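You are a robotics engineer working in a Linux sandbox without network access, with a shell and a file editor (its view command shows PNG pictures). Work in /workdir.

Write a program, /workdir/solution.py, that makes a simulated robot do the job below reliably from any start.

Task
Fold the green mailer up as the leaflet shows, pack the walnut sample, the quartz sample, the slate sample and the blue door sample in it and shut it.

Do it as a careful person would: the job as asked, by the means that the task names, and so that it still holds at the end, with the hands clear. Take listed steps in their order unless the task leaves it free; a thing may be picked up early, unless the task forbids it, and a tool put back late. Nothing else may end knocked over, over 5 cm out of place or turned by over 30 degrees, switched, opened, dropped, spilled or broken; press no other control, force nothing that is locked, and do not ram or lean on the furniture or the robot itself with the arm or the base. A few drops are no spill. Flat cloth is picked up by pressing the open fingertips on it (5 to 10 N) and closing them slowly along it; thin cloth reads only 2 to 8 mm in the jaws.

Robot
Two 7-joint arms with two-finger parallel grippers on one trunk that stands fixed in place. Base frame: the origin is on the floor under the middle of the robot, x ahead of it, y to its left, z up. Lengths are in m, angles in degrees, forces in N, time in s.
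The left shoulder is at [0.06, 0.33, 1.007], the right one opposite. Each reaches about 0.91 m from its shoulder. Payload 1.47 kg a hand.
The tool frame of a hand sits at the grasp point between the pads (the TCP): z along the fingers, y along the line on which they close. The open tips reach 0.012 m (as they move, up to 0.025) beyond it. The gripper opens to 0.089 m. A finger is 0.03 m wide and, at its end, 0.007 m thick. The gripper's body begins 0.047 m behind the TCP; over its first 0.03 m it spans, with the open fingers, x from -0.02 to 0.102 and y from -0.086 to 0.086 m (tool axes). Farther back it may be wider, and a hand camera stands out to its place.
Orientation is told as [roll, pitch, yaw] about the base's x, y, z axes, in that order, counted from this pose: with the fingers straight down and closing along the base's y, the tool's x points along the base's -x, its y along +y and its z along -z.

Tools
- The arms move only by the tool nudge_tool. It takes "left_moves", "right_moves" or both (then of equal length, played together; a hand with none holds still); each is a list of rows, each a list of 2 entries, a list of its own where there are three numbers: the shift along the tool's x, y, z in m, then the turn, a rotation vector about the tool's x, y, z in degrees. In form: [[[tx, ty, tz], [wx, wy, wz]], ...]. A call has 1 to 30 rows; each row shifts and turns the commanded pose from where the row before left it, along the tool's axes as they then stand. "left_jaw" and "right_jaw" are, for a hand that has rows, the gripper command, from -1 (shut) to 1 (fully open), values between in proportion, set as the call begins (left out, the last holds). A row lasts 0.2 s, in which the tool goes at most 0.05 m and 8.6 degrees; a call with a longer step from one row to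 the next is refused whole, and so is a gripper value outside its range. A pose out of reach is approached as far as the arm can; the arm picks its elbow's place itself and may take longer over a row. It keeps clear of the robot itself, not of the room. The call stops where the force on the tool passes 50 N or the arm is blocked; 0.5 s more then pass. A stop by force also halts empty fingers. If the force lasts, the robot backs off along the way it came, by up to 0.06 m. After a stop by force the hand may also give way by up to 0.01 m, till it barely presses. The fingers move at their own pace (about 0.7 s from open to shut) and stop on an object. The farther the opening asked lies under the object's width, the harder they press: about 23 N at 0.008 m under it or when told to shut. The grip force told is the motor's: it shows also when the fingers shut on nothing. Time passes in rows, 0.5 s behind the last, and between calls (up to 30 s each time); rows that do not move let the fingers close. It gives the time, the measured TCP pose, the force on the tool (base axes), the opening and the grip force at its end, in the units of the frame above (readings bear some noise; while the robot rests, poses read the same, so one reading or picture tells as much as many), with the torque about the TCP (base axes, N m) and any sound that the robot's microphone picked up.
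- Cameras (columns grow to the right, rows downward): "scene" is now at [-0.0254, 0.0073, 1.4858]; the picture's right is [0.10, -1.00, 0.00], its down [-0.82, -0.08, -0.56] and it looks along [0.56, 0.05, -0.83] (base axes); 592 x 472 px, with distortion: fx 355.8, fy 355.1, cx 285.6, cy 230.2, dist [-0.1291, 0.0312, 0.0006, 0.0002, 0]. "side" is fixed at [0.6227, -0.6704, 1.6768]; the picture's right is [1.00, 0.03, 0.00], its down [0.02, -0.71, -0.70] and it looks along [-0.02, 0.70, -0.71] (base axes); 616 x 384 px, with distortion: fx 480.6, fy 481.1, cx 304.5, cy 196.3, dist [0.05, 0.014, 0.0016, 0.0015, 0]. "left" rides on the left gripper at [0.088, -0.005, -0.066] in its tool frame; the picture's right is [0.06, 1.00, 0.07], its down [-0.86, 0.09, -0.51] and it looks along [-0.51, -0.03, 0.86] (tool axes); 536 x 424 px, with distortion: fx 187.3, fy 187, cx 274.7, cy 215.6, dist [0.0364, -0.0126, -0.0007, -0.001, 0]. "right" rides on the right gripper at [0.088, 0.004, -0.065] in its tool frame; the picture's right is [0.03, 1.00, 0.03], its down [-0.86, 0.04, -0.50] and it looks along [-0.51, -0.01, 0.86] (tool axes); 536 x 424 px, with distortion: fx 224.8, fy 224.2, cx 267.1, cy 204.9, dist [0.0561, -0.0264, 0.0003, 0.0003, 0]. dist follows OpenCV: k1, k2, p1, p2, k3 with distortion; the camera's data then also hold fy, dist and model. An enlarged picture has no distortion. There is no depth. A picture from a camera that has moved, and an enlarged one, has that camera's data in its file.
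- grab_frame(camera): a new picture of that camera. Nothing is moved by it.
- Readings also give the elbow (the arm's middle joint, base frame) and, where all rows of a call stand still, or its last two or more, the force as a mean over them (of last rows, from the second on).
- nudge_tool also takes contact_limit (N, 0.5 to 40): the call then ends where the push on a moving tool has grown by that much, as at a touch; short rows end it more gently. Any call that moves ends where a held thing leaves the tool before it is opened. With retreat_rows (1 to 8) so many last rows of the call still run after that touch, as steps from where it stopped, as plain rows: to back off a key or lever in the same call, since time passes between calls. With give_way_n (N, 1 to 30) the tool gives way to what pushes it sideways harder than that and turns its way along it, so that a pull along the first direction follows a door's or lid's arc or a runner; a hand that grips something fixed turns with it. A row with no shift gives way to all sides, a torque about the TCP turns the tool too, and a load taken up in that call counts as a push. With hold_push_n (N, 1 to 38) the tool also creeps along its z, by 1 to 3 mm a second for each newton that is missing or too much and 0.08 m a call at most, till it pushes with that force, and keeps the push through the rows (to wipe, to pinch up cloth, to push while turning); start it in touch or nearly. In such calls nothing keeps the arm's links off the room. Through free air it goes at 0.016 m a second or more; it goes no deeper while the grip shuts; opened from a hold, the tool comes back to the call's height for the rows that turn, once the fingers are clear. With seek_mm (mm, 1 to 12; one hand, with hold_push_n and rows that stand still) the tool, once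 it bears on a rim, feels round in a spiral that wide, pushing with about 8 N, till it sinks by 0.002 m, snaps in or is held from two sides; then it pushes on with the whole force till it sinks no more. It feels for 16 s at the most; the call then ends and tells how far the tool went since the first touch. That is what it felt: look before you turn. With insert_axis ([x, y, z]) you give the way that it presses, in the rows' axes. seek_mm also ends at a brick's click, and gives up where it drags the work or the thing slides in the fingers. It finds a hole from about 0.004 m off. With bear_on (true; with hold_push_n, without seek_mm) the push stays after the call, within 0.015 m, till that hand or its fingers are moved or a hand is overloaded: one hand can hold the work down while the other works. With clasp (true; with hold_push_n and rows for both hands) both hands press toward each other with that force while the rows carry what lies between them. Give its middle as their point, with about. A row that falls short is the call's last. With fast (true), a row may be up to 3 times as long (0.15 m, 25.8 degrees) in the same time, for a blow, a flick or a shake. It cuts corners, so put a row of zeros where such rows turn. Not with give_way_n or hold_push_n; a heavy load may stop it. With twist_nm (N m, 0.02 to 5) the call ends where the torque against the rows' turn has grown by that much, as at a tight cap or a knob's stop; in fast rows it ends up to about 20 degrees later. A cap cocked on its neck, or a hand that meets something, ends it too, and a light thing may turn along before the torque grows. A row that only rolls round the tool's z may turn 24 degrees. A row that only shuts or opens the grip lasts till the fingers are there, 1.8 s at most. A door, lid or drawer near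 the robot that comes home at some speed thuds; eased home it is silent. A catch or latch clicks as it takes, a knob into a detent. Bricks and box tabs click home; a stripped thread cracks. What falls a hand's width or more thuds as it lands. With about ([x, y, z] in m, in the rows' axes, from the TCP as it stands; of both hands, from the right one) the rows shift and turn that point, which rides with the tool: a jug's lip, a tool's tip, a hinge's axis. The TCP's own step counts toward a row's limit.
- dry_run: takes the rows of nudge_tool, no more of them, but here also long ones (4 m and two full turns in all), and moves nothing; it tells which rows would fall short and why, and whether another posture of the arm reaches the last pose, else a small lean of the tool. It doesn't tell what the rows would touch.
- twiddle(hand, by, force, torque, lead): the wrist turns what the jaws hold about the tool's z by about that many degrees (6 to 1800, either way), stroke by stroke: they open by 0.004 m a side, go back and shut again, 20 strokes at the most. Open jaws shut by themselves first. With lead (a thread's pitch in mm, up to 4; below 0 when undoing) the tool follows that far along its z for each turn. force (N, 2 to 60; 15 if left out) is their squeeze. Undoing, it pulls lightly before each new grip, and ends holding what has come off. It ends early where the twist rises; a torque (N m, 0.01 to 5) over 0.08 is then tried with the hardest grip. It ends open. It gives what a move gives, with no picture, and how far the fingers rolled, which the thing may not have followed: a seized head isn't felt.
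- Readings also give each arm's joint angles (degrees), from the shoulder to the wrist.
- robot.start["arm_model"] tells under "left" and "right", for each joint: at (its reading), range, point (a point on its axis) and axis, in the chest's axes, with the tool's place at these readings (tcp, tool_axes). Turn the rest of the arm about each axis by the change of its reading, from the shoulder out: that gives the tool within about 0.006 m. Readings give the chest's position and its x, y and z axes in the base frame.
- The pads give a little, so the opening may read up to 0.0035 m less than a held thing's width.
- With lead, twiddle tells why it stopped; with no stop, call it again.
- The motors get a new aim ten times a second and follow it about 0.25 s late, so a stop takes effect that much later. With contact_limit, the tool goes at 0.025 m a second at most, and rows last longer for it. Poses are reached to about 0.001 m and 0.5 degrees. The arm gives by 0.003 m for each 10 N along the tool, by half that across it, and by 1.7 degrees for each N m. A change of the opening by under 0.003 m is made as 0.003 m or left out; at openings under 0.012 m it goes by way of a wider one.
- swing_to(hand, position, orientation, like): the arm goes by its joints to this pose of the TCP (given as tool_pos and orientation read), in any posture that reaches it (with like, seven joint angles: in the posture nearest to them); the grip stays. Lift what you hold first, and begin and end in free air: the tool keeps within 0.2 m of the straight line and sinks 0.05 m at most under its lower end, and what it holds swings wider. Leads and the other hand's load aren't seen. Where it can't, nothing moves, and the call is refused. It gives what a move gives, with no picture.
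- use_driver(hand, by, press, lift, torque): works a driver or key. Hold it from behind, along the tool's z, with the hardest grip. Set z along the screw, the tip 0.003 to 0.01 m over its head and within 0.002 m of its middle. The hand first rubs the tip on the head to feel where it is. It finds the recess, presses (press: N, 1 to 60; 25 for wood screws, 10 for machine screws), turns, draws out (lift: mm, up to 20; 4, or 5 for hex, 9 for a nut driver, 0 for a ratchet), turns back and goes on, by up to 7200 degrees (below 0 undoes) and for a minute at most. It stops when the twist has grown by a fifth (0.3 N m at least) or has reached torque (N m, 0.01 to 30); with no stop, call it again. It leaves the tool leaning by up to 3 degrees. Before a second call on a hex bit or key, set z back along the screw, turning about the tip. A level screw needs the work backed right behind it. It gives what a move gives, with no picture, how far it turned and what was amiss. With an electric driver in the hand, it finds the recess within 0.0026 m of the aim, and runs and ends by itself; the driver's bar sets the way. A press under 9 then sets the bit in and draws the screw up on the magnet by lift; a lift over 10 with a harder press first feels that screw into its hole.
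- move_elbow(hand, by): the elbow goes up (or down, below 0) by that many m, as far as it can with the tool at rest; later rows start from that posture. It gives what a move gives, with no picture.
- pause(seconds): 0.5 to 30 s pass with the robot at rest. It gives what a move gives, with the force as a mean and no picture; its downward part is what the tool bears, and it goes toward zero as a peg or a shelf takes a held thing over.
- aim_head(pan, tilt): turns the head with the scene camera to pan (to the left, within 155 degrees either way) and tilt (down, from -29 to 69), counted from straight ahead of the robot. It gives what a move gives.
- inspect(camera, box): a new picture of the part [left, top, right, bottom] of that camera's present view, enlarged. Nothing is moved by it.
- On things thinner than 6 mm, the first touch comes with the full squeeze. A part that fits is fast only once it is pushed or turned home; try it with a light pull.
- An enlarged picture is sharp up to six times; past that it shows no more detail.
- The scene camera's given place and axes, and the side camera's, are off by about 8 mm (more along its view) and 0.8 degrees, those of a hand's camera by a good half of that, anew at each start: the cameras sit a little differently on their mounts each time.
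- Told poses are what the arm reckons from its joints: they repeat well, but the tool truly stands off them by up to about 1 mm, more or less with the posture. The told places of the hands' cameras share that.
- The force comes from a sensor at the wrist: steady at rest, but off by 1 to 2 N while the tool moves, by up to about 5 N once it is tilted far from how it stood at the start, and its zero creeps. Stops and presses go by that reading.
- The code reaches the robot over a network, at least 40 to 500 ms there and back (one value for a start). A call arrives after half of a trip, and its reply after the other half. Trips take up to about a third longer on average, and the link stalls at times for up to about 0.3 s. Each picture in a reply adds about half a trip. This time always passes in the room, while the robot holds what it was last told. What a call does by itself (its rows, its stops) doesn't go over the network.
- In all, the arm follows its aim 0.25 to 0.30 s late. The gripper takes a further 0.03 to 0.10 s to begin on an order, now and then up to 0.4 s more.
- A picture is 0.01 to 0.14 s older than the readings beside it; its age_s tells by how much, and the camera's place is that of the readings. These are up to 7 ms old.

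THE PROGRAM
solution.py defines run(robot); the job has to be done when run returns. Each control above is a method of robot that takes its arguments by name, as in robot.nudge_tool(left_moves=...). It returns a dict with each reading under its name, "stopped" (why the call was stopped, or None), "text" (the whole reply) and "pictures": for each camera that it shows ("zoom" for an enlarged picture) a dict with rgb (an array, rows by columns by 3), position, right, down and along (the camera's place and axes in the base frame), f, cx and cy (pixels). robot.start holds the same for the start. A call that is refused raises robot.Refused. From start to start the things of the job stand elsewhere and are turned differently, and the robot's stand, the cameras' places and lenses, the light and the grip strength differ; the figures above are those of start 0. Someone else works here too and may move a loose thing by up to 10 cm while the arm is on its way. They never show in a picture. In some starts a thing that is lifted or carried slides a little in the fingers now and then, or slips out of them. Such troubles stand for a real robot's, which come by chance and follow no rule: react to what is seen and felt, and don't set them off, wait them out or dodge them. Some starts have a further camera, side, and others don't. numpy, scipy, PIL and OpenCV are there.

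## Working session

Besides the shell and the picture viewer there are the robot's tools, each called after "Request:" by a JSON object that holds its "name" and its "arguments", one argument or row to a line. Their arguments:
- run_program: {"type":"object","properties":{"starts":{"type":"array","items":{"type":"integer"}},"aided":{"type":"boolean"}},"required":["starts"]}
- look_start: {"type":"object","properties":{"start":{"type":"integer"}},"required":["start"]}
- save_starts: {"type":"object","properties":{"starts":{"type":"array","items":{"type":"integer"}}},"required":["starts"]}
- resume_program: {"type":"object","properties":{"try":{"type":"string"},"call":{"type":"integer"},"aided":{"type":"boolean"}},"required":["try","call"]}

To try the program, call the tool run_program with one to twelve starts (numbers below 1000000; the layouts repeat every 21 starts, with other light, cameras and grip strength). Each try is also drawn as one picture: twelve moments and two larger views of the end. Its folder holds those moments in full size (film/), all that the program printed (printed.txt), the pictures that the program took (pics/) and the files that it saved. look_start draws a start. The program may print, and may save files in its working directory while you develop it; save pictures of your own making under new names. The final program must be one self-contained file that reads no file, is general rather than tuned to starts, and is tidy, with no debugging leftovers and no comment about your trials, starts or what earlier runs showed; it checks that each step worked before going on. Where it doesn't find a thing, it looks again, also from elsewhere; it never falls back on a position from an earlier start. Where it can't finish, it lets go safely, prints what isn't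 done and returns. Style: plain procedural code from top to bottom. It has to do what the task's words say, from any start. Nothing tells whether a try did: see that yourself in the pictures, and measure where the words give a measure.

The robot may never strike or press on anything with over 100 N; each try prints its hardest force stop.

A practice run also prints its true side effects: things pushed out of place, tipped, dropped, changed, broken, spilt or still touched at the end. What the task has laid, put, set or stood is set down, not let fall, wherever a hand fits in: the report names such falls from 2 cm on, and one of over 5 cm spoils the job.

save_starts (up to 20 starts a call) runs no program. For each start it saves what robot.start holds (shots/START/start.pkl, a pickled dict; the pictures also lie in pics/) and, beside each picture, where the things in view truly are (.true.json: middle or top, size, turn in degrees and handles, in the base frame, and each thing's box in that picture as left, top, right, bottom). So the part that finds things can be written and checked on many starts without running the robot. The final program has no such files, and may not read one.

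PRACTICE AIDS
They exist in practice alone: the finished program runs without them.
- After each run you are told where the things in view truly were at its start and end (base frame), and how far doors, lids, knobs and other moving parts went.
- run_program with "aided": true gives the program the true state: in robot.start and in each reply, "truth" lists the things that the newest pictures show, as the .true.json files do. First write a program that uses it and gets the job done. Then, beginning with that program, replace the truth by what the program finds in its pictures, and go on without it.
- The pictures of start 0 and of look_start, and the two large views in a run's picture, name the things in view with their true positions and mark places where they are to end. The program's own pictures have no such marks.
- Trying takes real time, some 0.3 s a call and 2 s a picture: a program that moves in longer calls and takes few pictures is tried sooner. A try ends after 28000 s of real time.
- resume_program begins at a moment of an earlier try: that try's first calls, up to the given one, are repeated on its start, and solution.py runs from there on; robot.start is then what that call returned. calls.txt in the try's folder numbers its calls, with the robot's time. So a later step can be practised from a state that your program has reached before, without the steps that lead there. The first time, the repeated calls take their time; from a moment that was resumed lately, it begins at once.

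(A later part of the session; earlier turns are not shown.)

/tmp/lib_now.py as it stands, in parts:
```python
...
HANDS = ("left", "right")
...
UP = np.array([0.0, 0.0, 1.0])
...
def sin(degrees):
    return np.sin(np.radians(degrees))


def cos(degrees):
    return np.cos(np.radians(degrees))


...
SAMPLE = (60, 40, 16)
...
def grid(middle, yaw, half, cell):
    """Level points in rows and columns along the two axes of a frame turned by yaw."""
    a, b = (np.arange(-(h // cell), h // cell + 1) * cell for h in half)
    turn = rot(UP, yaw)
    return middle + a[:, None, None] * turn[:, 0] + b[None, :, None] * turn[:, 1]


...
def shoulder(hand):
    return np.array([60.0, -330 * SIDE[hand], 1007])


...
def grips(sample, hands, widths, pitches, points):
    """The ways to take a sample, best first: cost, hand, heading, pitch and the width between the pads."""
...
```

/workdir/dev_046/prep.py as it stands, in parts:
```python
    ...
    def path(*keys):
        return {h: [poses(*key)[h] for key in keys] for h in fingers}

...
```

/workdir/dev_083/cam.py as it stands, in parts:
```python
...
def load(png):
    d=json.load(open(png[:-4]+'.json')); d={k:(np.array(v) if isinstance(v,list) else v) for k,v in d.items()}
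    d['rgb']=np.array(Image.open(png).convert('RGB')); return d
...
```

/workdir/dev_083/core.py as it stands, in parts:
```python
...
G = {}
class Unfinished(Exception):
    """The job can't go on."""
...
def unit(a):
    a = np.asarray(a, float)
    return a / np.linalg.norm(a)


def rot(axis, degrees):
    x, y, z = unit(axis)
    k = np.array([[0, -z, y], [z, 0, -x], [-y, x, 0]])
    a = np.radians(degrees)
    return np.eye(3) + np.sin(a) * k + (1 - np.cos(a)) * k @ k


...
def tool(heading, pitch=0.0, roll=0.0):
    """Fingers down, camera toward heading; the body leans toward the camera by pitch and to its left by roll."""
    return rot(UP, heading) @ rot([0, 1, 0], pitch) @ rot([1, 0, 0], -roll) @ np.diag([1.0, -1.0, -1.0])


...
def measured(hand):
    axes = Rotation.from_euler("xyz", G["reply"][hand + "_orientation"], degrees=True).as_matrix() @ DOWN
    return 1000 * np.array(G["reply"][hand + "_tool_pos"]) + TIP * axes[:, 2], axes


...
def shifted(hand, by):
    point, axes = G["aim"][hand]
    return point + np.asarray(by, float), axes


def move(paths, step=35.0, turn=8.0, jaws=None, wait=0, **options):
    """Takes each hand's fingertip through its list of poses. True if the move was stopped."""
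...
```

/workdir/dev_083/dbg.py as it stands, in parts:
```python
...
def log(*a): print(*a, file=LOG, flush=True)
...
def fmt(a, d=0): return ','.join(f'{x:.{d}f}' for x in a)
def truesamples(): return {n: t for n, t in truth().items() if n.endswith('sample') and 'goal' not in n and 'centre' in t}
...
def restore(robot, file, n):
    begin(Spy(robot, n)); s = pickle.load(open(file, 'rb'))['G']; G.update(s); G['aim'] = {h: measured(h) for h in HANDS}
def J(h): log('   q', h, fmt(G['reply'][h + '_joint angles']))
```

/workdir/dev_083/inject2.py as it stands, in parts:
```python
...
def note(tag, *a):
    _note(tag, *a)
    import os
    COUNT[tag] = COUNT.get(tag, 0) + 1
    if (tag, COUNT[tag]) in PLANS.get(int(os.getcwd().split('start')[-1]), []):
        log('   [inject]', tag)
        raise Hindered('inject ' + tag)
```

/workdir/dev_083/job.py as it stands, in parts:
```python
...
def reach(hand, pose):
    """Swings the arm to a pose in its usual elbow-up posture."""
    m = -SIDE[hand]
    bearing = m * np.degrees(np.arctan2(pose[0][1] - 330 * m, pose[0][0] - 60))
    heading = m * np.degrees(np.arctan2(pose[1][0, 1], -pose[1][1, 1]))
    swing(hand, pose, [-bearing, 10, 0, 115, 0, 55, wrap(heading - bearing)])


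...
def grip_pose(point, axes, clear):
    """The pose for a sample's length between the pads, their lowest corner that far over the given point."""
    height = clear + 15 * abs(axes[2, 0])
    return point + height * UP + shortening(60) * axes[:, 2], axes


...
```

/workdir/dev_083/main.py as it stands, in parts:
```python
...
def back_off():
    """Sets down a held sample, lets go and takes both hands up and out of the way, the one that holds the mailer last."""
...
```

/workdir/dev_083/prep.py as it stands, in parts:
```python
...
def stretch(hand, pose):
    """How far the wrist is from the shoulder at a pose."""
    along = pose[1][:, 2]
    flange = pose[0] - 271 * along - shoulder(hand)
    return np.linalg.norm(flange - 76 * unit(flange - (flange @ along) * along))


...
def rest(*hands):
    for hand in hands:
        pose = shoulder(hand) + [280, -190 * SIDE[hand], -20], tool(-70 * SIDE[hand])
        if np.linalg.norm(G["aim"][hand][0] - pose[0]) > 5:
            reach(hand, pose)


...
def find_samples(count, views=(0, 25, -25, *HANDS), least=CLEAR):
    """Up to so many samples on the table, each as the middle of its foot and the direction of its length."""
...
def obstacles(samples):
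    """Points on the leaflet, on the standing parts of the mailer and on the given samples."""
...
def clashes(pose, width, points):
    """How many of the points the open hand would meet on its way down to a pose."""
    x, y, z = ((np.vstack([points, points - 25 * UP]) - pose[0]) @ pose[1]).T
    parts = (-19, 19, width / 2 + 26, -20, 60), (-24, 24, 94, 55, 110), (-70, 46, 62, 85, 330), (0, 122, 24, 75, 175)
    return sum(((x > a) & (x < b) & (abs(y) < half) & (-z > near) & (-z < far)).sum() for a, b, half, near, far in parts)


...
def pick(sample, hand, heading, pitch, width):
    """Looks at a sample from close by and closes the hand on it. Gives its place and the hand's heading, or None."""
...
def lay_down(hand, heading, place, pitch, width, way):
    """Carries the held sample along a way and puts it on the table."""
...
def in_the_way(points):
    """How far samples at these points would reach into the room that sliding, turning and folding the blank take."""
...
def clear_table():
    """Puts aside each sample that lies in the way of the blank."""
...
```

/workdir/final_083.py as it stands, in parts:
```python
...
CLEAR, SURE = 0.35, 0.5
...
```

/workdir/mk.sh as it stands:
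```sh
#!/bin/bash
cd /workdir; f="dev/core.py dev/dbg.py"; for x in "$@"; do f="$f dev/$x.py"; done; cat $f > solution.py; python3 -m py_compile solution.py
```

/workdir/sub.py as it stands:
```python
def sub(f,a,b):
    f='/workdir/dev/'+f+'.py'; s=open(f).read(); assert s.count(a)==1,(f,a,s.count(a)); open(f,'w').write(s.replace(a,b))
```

```bash
cd /workdir && cut -c1-220 runs/085_start528/log.txt
```

```text
#6 locate 0.89 603,-106,758 -62.9 |-6.1,-0.5,-21.8,-0.1
#20 calibrate 0.91 |-0.4,-0.0,0.3,-0.0 -2.7,2.2,5.4,-0.8,-0.1,-0.1 0.0,0.0,0.0,0.0,0.0,0.0 0.4,-1.3,1.8,-0.1,-0.2,-0.4
#21 table edge 467 -12.0 ends -792,508 leaf 0.23 484,-178 -28
#23 sample scene 0.87 453,-493 39.0 b -1,-0 -1
#24 sample scene 0.86 444,-365 -12.0 s -1,1 0
#25 sample scene 0.81 880,94 21.0 w 2,1 1
#26 sample scene 0.73 750,176 87.0 q 3,1 1
#26 park 750,176,736 -22 left 357 0 60 743,261,736 397.0
#30 sample left 0.78 751,172 87.0 q 2,5 1
#38 sample scene 0.87 453,-493 39.0 b -1,-0 -1
#39 sample scene 0.86 444,-365 -12.0 s -1,1 0
#40 sample scene 0.81 880,94 21.0 w 2,1 1
#41 sample scene 0.73 837,215 84.0 q 2,2 1
#41 park 880,94,736 136 left 1 -45 40 728,265,736 1.0
#44 sample left 0.69 882,89 21.0 w 0,6 1
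#55 sample scene 0.87 453,-493 39.0 b -1,-0 -1
#56 sample scene 0.86 444,-365 -12.0 s -1,1 0
#57 sample scene 0.82 735,263 3.0 w 1,2 -1
#58 sample scene 0.74 837,216 84.0 q 2,1 1
== probe 58 114.1
   q left -16,38,2,101,-37,-4,33
-45 880 634.8 False 0.0,0.3,-0.0 -1.7,1.6,0.5 126.5
   q left -19,70,20,45,-32,23,15
-45 885 639.8 False 0.1,-0.1,-0.5 -1.6,1.5,0.3 127.8
   q left -18,72,20,41,-31,25,13
-45 890 644.8 False 0.1,0.0,-0.3 -1.7,1.6,0.5 129.2
   q left -17,76,21,34,-30,28,11
-45 895 649.8 False -0.9,-1.2,0.7 -1.7,1.6,0.4 130.7
   q left -13,84,19,19,-23,34,5
   [64 nudge_tool] left hand out of reach, approached as far as the arm can: row 1 (row 1: the arm is stretched; short by 0.006 m and 0.0 degrees)
-45 900 654.8 True -5.9,-1.9,0.6 -1.8,1.6,0.4 131.6
   q left -13,84,19,19,-23,34,5
   q left -17,37,3,101,-40,-4,35
   q left -10,41,-0,109,-0,-28,0
-58 880 614.1 False 0.4,0.5,-0.4 -2.7,2.1,0.3 137.4
   q left -10,66,0,60,-1,-5,0
-58 885 619.1 False 0.1,-0.4,-0.4 -2.4,2.3,0.5 138.8
   q left -10,67,0,58,-1,-4,0
-58 890 624.0 False -0.2,-0.1,-0.5 -2.4,2.3,0.4 140.1
   q left -10,69,0,55,-1,-2,0
-58 895 629.0 False -0.1,0.3,0.1 -2.5,2.0,0.4 141.4
   q left -10,71,0,52,-1,-0,0
-58 900 634.0 False 0.1,-0.4,-0.5 -2.5,2.2,0.4 142.7
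   q left -10,73,0,48,-1,1,0
-58 905 638.9 False -0.2,-0.3,-0.8 -2.4,2.1,0.4 144.0
   q left -10,75,0,44,-1,3,0
-58 910 643.9 False -0.2,0.2,-1.0 -2.6,2.0,0.3 145.4
   q left -10,78,0,38,-1,6,0
-58 915 648.9 False -0.2,-0.5,-0.5 -2.5,2.0,0.4 146.7
   q left -10,84,0,28,-1,11,0
   [75 nudge_tool] left hand out of reach, approached as far as the arm can: row 1 (row 1: the arm is stretched; short by 0.005 m and 0.0 degrees)
-58 920 653.8 True -5.0,-1.5,-0.7 -2.4,2.0,0.4 148.0
   q left -10,84,1,26,-1,11,0
   q left -10,41,-1,109,-1,-28,1
```

```bash
cd /workdir && ./mk.sh model see prep fold main && cp solution.py /tmp/lib_now.py && cat > /tmp/cov.py <<'E'
import sys; sys.path.insert(0,'/tmp')
import os; os.chdir('/tmp')
from lib_now import *
import lib_now,json,glob
seen={}
for d in sorted(glob.glob('/workdir/shots/*')):
    n=int(d.split('/')[-1])
    for f in glob.glob(d+'/**/*true.json',recursive=True):
        t=json.load(open(f)); t=t['things'] if isinstance(t,dict) else t
        for x in t:
            if x['name'].endswith('sample') and 'goal' not in x['name'] and 'centre' in x: seen[(n%21,x['name'][0])]=(1000*np.array(x['centre'])-[0,0,8],x['yaw'])
rng=np.random.default_rng(0); tot=np.zeros(4)
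for k,(c,y) in sorted(seen.items()):
    if min(np.linalg.norm(c-shoulder(h)) for h in HANDS)<740: continue
    r=np.zeros(4)
    for i in range(300):
        a=rng.uniform(0,360); p=c+rng.uniform(50,100)*np.array([cos(a),sin(a),0]); yy=y+rng.uniform(-20,20)
        g=grips((p,yy),HANDS,SAMPLE[:2],(0,-15,-30,-45),np.zeros((1,3)))
        def near(m): 
            pts=grid(p+28*UP,yy,(30-m,20-m),1).reshape(-1,3)
            return min(np.hypot(np.linalg.norm((pts-shoulder(h))[:,:2],axis=1).min()+8.6,1007-pts[0,2]) for h in HANDS)
        r+=[not g, not g and near(8)>928, not g and near(3)>930, not g and near(3)>960]
    r/=300; tot+=r
    if r[0]: print(k,c,(100*r).round())
print(100*tot/84)
E
python3 /tmp/cov.py
```

```text
(0, 's') [794. -55. 736.] [6. 0. 0. 0.]
(2, 'w') [ 838. -192.  745.] [11.  0.  0.  0.]
(3, 'w') [882.  95. 744.] [51. 22. 13.  0.]
(8, 'q') [779.  12. 730.] [2. 0. 0. 0.]
(13, 'b') [827.  33. 749.] [23.  1.  0.  0.]
(15, 'b') [811. -29. 734.] [13.  0.  0.  0.]
[1.3 0.3 0.2 0. ]
```

```bash
cd /workdir && python3 - <<'E'
import glob,re,numpy as np
n=0
for f in sorted(glob.glob('runs/0[5-8]*/log.txt')):
    L=[l.split() for l in open(f)]
    full=any(l[:2]==['==','raise'] for l in L) and any(l[:3]==['==','fold','the'] and l[3]=='tuck' for l in L); n+=full
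    last={}; park=None
    for l in L:
        try:
            if len(l)>6 and l[1]=='park': park=np.array(l[-2].split(','),float)[:2]
            if len(l)>7 and l[1]=='sample':
                p=np.array(l[4].split(','),float)+np.array(l[7].split(','),float); k=l[6]
                if k in last:
                    d=p-last[k]
                    if 15<np.linalg.norm(d)<115 and (park is None or np.linalg.norm(p-park)>25): print(f[5:-8],l[0],k,last[k],d,round(np.linalg.norm(d)))
                last[k]=p
        except Exception as e: pass
print(n)
E
```

```text
051_start0 #57 q [ 732. -159.] [39. -5.] 39
055_start0 #75 s [794. -55.] [ 28. -23.] 36
055_start1 #57 w [662. -16.] [ 77. -42.] 88
055_start11 #39 s [575. 340.] [ 78. -45.] 90
055_start11 #352 q [418. 344.] [114. -11.] 115
055_start13 #311 b [723. 380.] [-8. 93.] 93
058_start15 #57 w [720. -92.] [-27.  77.] 82
058_start16 #42 w [ 505. -335.] [22. -2.] 22
058_start8 #56 s [623. 154.] [-65.  28.] 71
059_start18 #57 q [ 549. -275.] [-46. -46.] 65
059_start19 #41 q [507. 412.] [55. 12.] 56
061_start24 #285 s [ 443. -364.] [17.  0.] 17
061_start24 #365 s [ 562. -287.] [-46.  80.] 92
061_start28 #377 w [730. 413.] [-50.   5.] 50
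061_start32 #75 w [ 736. -105.] [69. 18.] 71
069_start200 #55 b [ 489. -212.] [-31. -62.] 69
069_start202 #360 w [ 727. -271.] [ 17. -64.] 66
069_start206 #77 q [ 544. -271.] [ 74. -19.] 76
079_start309 #73 b [811. -29.] [-61. -26.] 66
079_start401 #38 b [524. 455.] [-58.  23.] 62
079_start403 #257 b [ 439. -491.] [-39.  78.] 87
079_start404 #38 b [ 562. -102.] [ 21. -67.] 70
079_start406 #464 s [673. 313.] [-69.   0.] 69
082_start500 #107 b [ 745. -175.] [  0. -41.] 41
082_start501 #60 q [ 549. -275.] [ 49. -27.] 56
082_start504 #310 q [ 739. -264.] [ 11. -69.] 70
082_start505 #340 w [ 676. -343.] [-88.  60.] 107
082_start508 #75 w [714. -23.] [ -4. -37.] 37
082_start509 #253 b [ 614. -307.] [-44.   6.] 44
085_start528 #41 q [753. 177.] [86. 40.] 95
56
```

```bash
cd /workdir && python3 - <<'E'
from sub import sub
sub('model','ARM = 636\n','ARM, STRAIGHT_ARM = 636, 648\n')
sub('prep','''def put_aside(sample, others, attempt):
    choices = grips(sample, HANDS, SAMPLE[:2], (0, -15, -30, -45), obstacles(others))
    if not choices:
        raise Unfinished("a sample is out of reach")
''','''def draw_near(sample, points):
    """Presses a fingertip on a sample that is too far off to be gripped and draws it closer. False if nothing was felt."""
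    place, yaw = sample
    hand = "left" if place[1] > 0 else "right"
    away = unit((place - shoulder(hand)) * [1, 1, 0])
    axes = tool(np.degrees(np.arctan2(away[1], away[0])), -55)
    tips = grid(place + SAMPLE[2] * UP + 15 * axes[:, 0], yaw, (28, 18), 2).reshape(-1, 3)
    within_reach = [tip for tip in tips if stretch(hand, (tip, axes)) < STRAIGHT_ARM]
    if not within_reach:
        raise Unfinished("a sample is out of reach")
    tip = min(within_reach, key=lambda tip: np.linalg.norm(tip - tips.mean(0)) + 10 * clashes((tip, axes), 0, points))
    reach(hand, (tip - 70 * away + 90 * UP, axes))
    blocked = move({hand: (tip - 3 * away + 30 * UP, axes)}, step=15, jaws={hand: 0}, wait=2)
    felt = not blocked and move({hand: [(tip + 5 * UP, axes), (tip - 8 * UP, axes)]}, step=3, contact_limit=3)
    note("touch", hand); log(fmt(tip - tips.mean(0)), fmt(measured(hand)[0] - tip, 1)); J(hand)
    if felt:
        move({hand: [shifted(hand, -2 * UP), shifted(hand, -2 * UP - 70 * away)]}, step=6, wait=1)
        note("drawn", hand)
    else:
        G["mirages"].append(place)
    move({hand: [shifted(hand, 20 * UP), shifted(hand, 120 * UP - 80 * away)]}, step=20)
    rest(hand)
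    return felt


def put_aside(sample, others, attempt):
    choices = grips(sample, HANDS, SAMPLE[:2], (0, -15, -30, -45), obstacles(others))
    if not choices:
        return draw_near(sample, obstacles(others))
''')
sub('prep','''    """Puts aside each sample that lies in the way of the blank."""
    misses = 0
    for _ in range(16):
        samples = G["samples"] = find_samples(4)
        depth = in_the_way(np.array([place for place, _ in samples]).reshape(-1, 3))
        if not (depth > 0).any():
            return
        first = max(np.flatnonzero(depth > 0), key=lambda i: abs(samples[i][0][1]))
''','''    """Puts aside each sample that lies in the way of the blank, or so far off that the arm would later brush the lid."""
    misses = 0
    for _ in range(16):
        samples = G["samples"] = find_samples(4)
        places = np.array([place for place, _ in samples]).reshape(-1, 3)
        far = np.min([np.linalg.norm(places - shoulder(hand), axis=1) for hand in HANDS], axis=0) > 790
        misplaced = np.flatnonzero(far | (in_the_way(places) > 0))
        if not len(misplaced):
            return
        first = max(misplaced, key=lambda i: abs(places[i, 1]))
''')
E
cat > dev/z5.py <<'E'

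def set_far(letter, hand, bearing, turn, width, radius):
    samples = find_samples(4)
    S = truesamples(); c = next(1000 * np.array(v['centre']) for n, v in S.items() if n[0] == letter)
    sample = samples.pop(int(np.argmin([np.linalg.norm(p - c) for p, _ in samples])))
    _, hand, heading, pitch, width = grips(sample, [hand], [width], (-45, -45), obstacles(samples))[0]
    taken = pick(sample, hand, heading, pitch, width)
    if not taken: rest(hand); return
    d = rot(UP, bearing)[:, 0]; base = shoulder(hand) * [1, 1, 0] + G["origin"][2] * UP
    r = 865
    while stretch(hand, grip_pose(base + r * d, tool(bearing + turn, pitch), width)) > 644: r -= 3
    move({hand: shifted(hand, 40 * UP)})
    lay_down(hand, bearing + turn, base + r * d, pitch, width, [])
    axes = tool(bearing, -55)
    reach(hand, (base + (r - 80) * d + 70 * UP, axes))
    move({hand: [(base + (r - 55) * d + 15 * UP, axes), (base + radius * d + 15 * UP, axes), (base + (radius - 20) * d + 15 * UP, axes), (base + (radius - 60) * d + 120 * UP, axes)]}, step=10, jaws={hand: 0})
    rest(hand)
def run(robot):
    restore(robot, '/workdir/runs/085_start528/0058_state.pkl', 58)
    for test in [('w', 'left', -15, 0, 40, 862), ('q', 'left', -15, 30, 60, 868), ('w', 'left', -10, -30, 40, 876), ('s', 'right', -20, 0, 40, 872), ('b', 'right', -20, 0, 60, 872)]:
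        try:
            log("== set", *test)
            set_far(*test)
            log("== clear")
            clear_table()
        except Exception:
            log(traceback.format_exc()); back_off()
E
./mk.sh model see prep fold main z5
```

```text
(no output)
```

Request:
{"name": "resume_program", "arguments": {
  "try": "085_start528",
  "call": 58,
  "aided": true
}}

```text
start 528: the program ran to its end; ended at 627 s after 246 calls; force stops 0; side effects: none; picture: runs/086_start528/film.png
truly, at the start (base frame, m): green mailer middle [0.6, -0.101, 0.738], turned -63.0 degrees; walnut sample middle [0.882, 0.095, 0.745], turned 22.0 degrees; green mailer inside top [0.604, -0.1, 0.74], turned -63.0 degrees; quartz sample middle [0.753, 0.177, 0.745], turned -92.0 degrees; slate sample middle [0.443, -0.364, 0.745], turned -12.0 degrees; blue door sample middle [0.452, -0.493, 0.745], turned 38.0 degrees; green mailer right front ear middle [0.583, -0.242, 0.738], turned to -0.0 degrees (shut 90.0, open 0.0); green mailer right inner wall middle [0.687, -0.272, 0.738], turned to -0.0 degrees (shut 90.0, open 0.0); green mailer right wall top middle [0.673, -0.244, 0.738], turned to -0.0 degrees (shut 90.0, open 0.0); green mailer right outer wall middle [0.658, -0.215, 0.738], turned to -0.0 degrees (shut 90.0, open 0.0); green mailer front wall middle [0.529, -0.138, 0.738], turned to 0.0 degrees (shut 90.0, open 0.0); green mailer right back ear middle [0.724, -0.17, 0.738], turned to 0.0 degrees (shut 90.0, open 0.0); green mailer left front ear middle [0.477, -0.033, 0.738], turned to -0.0 degrees (shut 90.0, open 0.0); green mailer back wall middle [0.672, -0.065, 0.738], turned to -0.0 degrees (shut 90.0, open 0.0)
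truly, at the end (base frame, m): green mailer middle [0.601, -0.101, 0.738], turned -63.0 degrees; walnut sample middle [0.737, 0.37, 0.745], turned -33.0 degrees; green mailer inside top [0.605, -0.099, 0.74], turned -63.0 degrees; quartz sample middle [0.741, 0.248, 0.745], turned -44.0 degrees; slate sample middle [0.714, -0.53, 0.745], turned -20.0 degrees; blue door sample middle [0.452, -0.493, 0.745], turned 38.0 degrees
truly, parts that move: green mailer right front ear turns from 90 (shut) to 0 (open) degrees: -0 at the start, -0 to -0 on the way, 0 at the end; green mailer right inner wall turns from 90 (shut) to 0 (open) degrees: -0 at the start, -0 to -0 on the way, -0 at the end; green mailer right wall top turns from 90 (shut) to 0 (open) degrees: -0 at the start, -0 to -0 on the way, -0 at the end; green mailer right outer wall turns from 90 (shut) to 0 (open) degrees: -0 at the start, -0 to -0 on the way, 0 at the end; green mailer front wall turns from 90 (shut) to 0 (open) degrees: 0 at the start, 0 to 0 on the way, 0 at the end; green mailer right back ear turns from 90 (shut) to 0 (open) degrees: 0 at the start, 0 to 0 on the way, 0 at the end; green mailer left front ear turns from 90 (shut) to 0 (open) degrees: -0 at the start, -0 to -0 on the way, 0 at the end; green mailer back wall turns from 90 (shut) to 0 (open) degrees: -0 at the start, -0 to -0 on the way, 0 at the end
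```

```bash
cd /workdir && grep -v "453,-493\|444,-365" runs/086_start528/log.txt | cut -c1-200
```

```text
== set w left -15 0 40 862
#62 sample scene 0.83 735,263 3.0 w 1,2 -1
#63 sample scene 0.74 837,216 84.0 q 2,1 1
#66 sample left 0.77 736,260 3.0 w 0,5 -1
== clear
#82 sample scene 0.84 918,98 -18.0 w 2,1 1
#83 sample scene 0.74 837,216 84.0 q 2,1 1
#83 park 837,216,736 1 left 354 -30 60 743,261,736 394.0
#86 sample left 0.87 837,212 84.0 q 2,5 1
#99 sample scene 0.84 918,98 -18.0 w 2,1 1
#100 sample scene 0.65 742,259 -57.0 q 2,3 1
#103 touch l -28.3,377.7,28.1 e 0.0,0.0,0.0 F -2.0,-1.5,1.1 |-0.3,0.2,0.3,0.0
-2,1,0 0.6,-0.7,-0.2
   q left 20,94,-21,22,36,11,-14
#104 drawn l -74.4,324.4,28.0 e 0.9,-1.4,1.9 F -1.1,-1.5,2.8 |-0.3,0.2,0.3,0.0
#110 sample scene 0.85 851,115 -18.0 w 2,1 1
#111 sample scene 0.66 742,261 -57.0 q 2,1 1
#111 park 851,115,736 15 left -18 -30 40 670,354,736 -18.0
#114 sample left 0.66 850,111 -18.0 w 3,5 1
#127 sample scene 0.86 671,352 -18.0 w 1,2 1
#128 sample scene 0.66 742,261 -57.0 q 2,1 1
== set q left -15 30 60 868
#132 sample scene 0.86 671,352 -18.0 w 1,2 1
#133 sample scene 0.66 742,261 -57.0 q 2,1 1
#136 sample left 0.77 746,258 -57.0 q -2,4 1
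== clear
#152 sample scene 0.86 671,352 -18.0 w 1,2 1
#153 sample scene 0.78 915,105 -84.0 q 2,1 1
#156 touch l -35.6,380.0,28.2 e 0.0,0.0,0.0 F -2.5,-1.6,1.0 |-0.3,0.2,0.3,0.0
0,0,0 0.6,0.1,-0.1
   q left 21,89,-16,31,38,7,-21
#157 drawn l -81.4,326.5,28.2 e 0.9,-1.3,2.0 F -1.0,-0.3,3.2 |-0.3,0.2,0.3,0.0
#163 sample scene 0.86 671,352 -18.0 w 1,2 1
#164 sample scene 0.77 848,122 -84.0 q 2,0 -1
#164 park 848,122,736 17 left 6 -30 60 740,247,736 46.0
#167 sample left 0.87 850,118 -84.0 q 0,4 -1
#180 sample scene 0.86 671,352 -18.0 w 1,2 1
#181 sample scene 0.66 740,247 -45.0 q 1,1 1
== set w left -10 -30 40 876
#185 sample scene 0.86 671,352 -18.0 w 1,2 1
#186 sample scene 0.66 740,247 -45.0 q 1,1 1
#189 sample left 0.74 670,349 -15.0 w 2,5 -2
== clear
#205 sample scene 0.83 955,176 -33.0 w 2,0 1
#206 sample scene 0.66 740,247 -45.0 q 1,1 1
#209 touch l -96.0,432.8,28.2 e 0.0,0.0,0.0 F -2.4,-1.2,0.9 |-0.3,0.2,0.3,0.0
-20,6,0 0.0,0.8,-0.0
   q left 15,95,-23,21,39,12,-16
#210 drawn l -135.9,375.6,28.1 e 1.9,-1.2,1.8 F -1.0,-1.6,2.6 |-0.3,0.2,0.3,0.0
#216 sample scene 0.84 886,187 -33.0 w 2,1 1
#217 sample scene 0.66 740,247 -45.0 q 1,1 1
#217 park 886,187,736 18 left -33 -45 40 735,370,736 -33.0
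#220 sample left 0.69 886,185 -30.0 w 2,3 -2
#233 sample scene 0.87 736,367 -33.0 w 1,3 0
#234 sample scene 0.66 740,247 -45.0 q 1,1 1
== set s right -20 0 40 872
#238 sample scene 0.85 736,367 -33.0 w 1,3 0
#239 sample scene 0.66 740,247 -45.0 q 1,1 1
#242 sample right 0.81 442,-364 -12.0 s 1,0 0
   [252 swing_to] REFUSED it found no way there; nothing moved
== clear
#259 sample scene 0.85 736,367 -33.0 w 1,3 0
#260 sample scene 0.82 904,-638 -21.0 s 2,-2 1
#261 sample scene 0.66 740,247 -45.0 q 1,1 1
#264 touch r 613.5,24.6,28.1 e 0.0,0.0,0.0 F -0.5,1.2,0.1 |-0.5,-0.0,0.3,0.0
-11,4,0 0.4,-0.6,-0.2
   q right -25,93,18,24,-34,10,15
#265 drawn r 562.7,-23.9,28.3 e 0.5,-0.8,2.2 F 0.1,2.5,4.2 |-0.6,0.1,0.3,0.0
#270 sample scene 0.85 736,367 -33.0 w 1,3 0
#271 sample scene 0.85 840,-614 -21.0 s 1,-2 1
#272 sample scene 0.66 740,247 -45.0 q 1,1 1
#272 park 840,-614,736 -59 right -21 -30 40 713,-530,736 -21.0
#275 sample right 0.82 840,-615 -21.0 s 1,-1 1
#287 sample scene 0.85 713,-529 -21.0 s 1,-1 1
#288 sample scene 0.85 736,367 -33.0 w 1,3 0
#289 sample scene 0.66 740,247 -45.0 q 1,1 1
== set b right -20 0 60 872
#292 sample scene 0.85 713,-529 -21.0 s 1,-1 1
#293 sample scene 0.85 736,367 -33.0 w 1,3 0
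#294 sample scene 0.66 740,247 -45.0 q 1,1 1
   [295 swing_to] REFUSED it found no way there; nothing moved
   [297 swing_to] REFUSED it found no way there; nothing moved
== clear
#302 sample scene 0.85 713,-529 -21.0 s 1,-1 1
#303 sample scene 0.85 736,367 -33.0 w 1,3 0
#304 sample scene 0.66 740,247 -45.0 q 1,1 1
```

```bash
cd /workdir && python3 - <<'E'
import glob,numpy as np
n=0
for f in sorted(glob.glob('runs/0[6-8]*/log.txt')):
    for l in open(f):
        l=l.split()
        if len(l)>7 and l[1]=='sample' and l[2]=='scene':
            n+=1
            if np.linalg.norm(np.array(l[7].split(','),float))>30 and float(l[3])>0.3: print(f[5:-8],*l)
print(n)
from sub import sub
sub('prep','''def find_samples(''','''def doubted(place):
    return any(np.linalg.norm(place - other) < 30 for other in G["mirages"])


def find_samples(''')
sub('prep','''(SURE if any(np.linalg.norm(place - other) < 30 for other in G["mirages"]) else least)''','''(SURE if doubted(place) else least)''')
sub('prep','''    if not within_reach:
        raise Unfinished("a sample is out of reach")
''','''    if not within_reach:
        if doubted(place):
            raise Unfinished("a sample is out of reach")
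        G["mirages"].append(place)
        return False
''')
E
./rs; python3 -c "
for n in range(531,560): print(n,n%21,end='; ')"
```

```text
061_start32 #457 sample scene 0.35 467,-602 -27.0 s 27,573 -65
061_start34 #351 sample scene 0.83 560,179 87.0 b 1,-52 1
069_start202 #550 sample scene 0.31 704,-535 0.0 w -91,518 87
079_start309 #378 sample scene 0.31 507,-471 6.0 w 40,469 83
079_start400 #373 sample scene 0.34 890,-401 18.0 b -288,404 72
079_start406 #376 sample scene 0.38 694,393 36.0 w 36,3 2
079_start406 #423 sample scene 0.38 694,389 39.0 w 36,7 -1
079_start406 #424 sample scene 0.37 694,389 39.0 w 36,7 -1
079_start406 #428 sample scene 0.37 694,393 36.0 w 36,3 2
079_start406 #429 sample scene 0.37 694,393 39.0 w 36,3 -1
079_start406 #465 sample scene 0.35 694,389 39.0 w 36,7 -1
079_start406 #469 sample scene 0.37 694,393 36.0 w 36,3 2
079_start406 #515 sample scene 0.38 694,389 39.0 w 36,7 -1
079_start406 #520 sample scene 0.38 694,393 36.0 w 36,3 2
079_start407 #380 sample scene 0.31 250,-714 -51.0 w 288,656 -38
082_start508 #389 sample scene 0.38 859,-161 69.0 s -257,73 22
082_start509 #357 sample scene 0.31 450,-614 -30.0 q 51,582 -60
1683
531 6; 532 7; 533 8; 534 9; 535 10; 536 11; 537 12; 538 13; 539 14; 540 15; 541 16; 542 17; 543 18; 544 19; 545 20; 546 0; 547 1; 548 2; 549 3; 550 4; 551 5; 552 6; 553 7; 554 8; 555 9; 556 10; 557 11; 558 12; 559 13; 
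```

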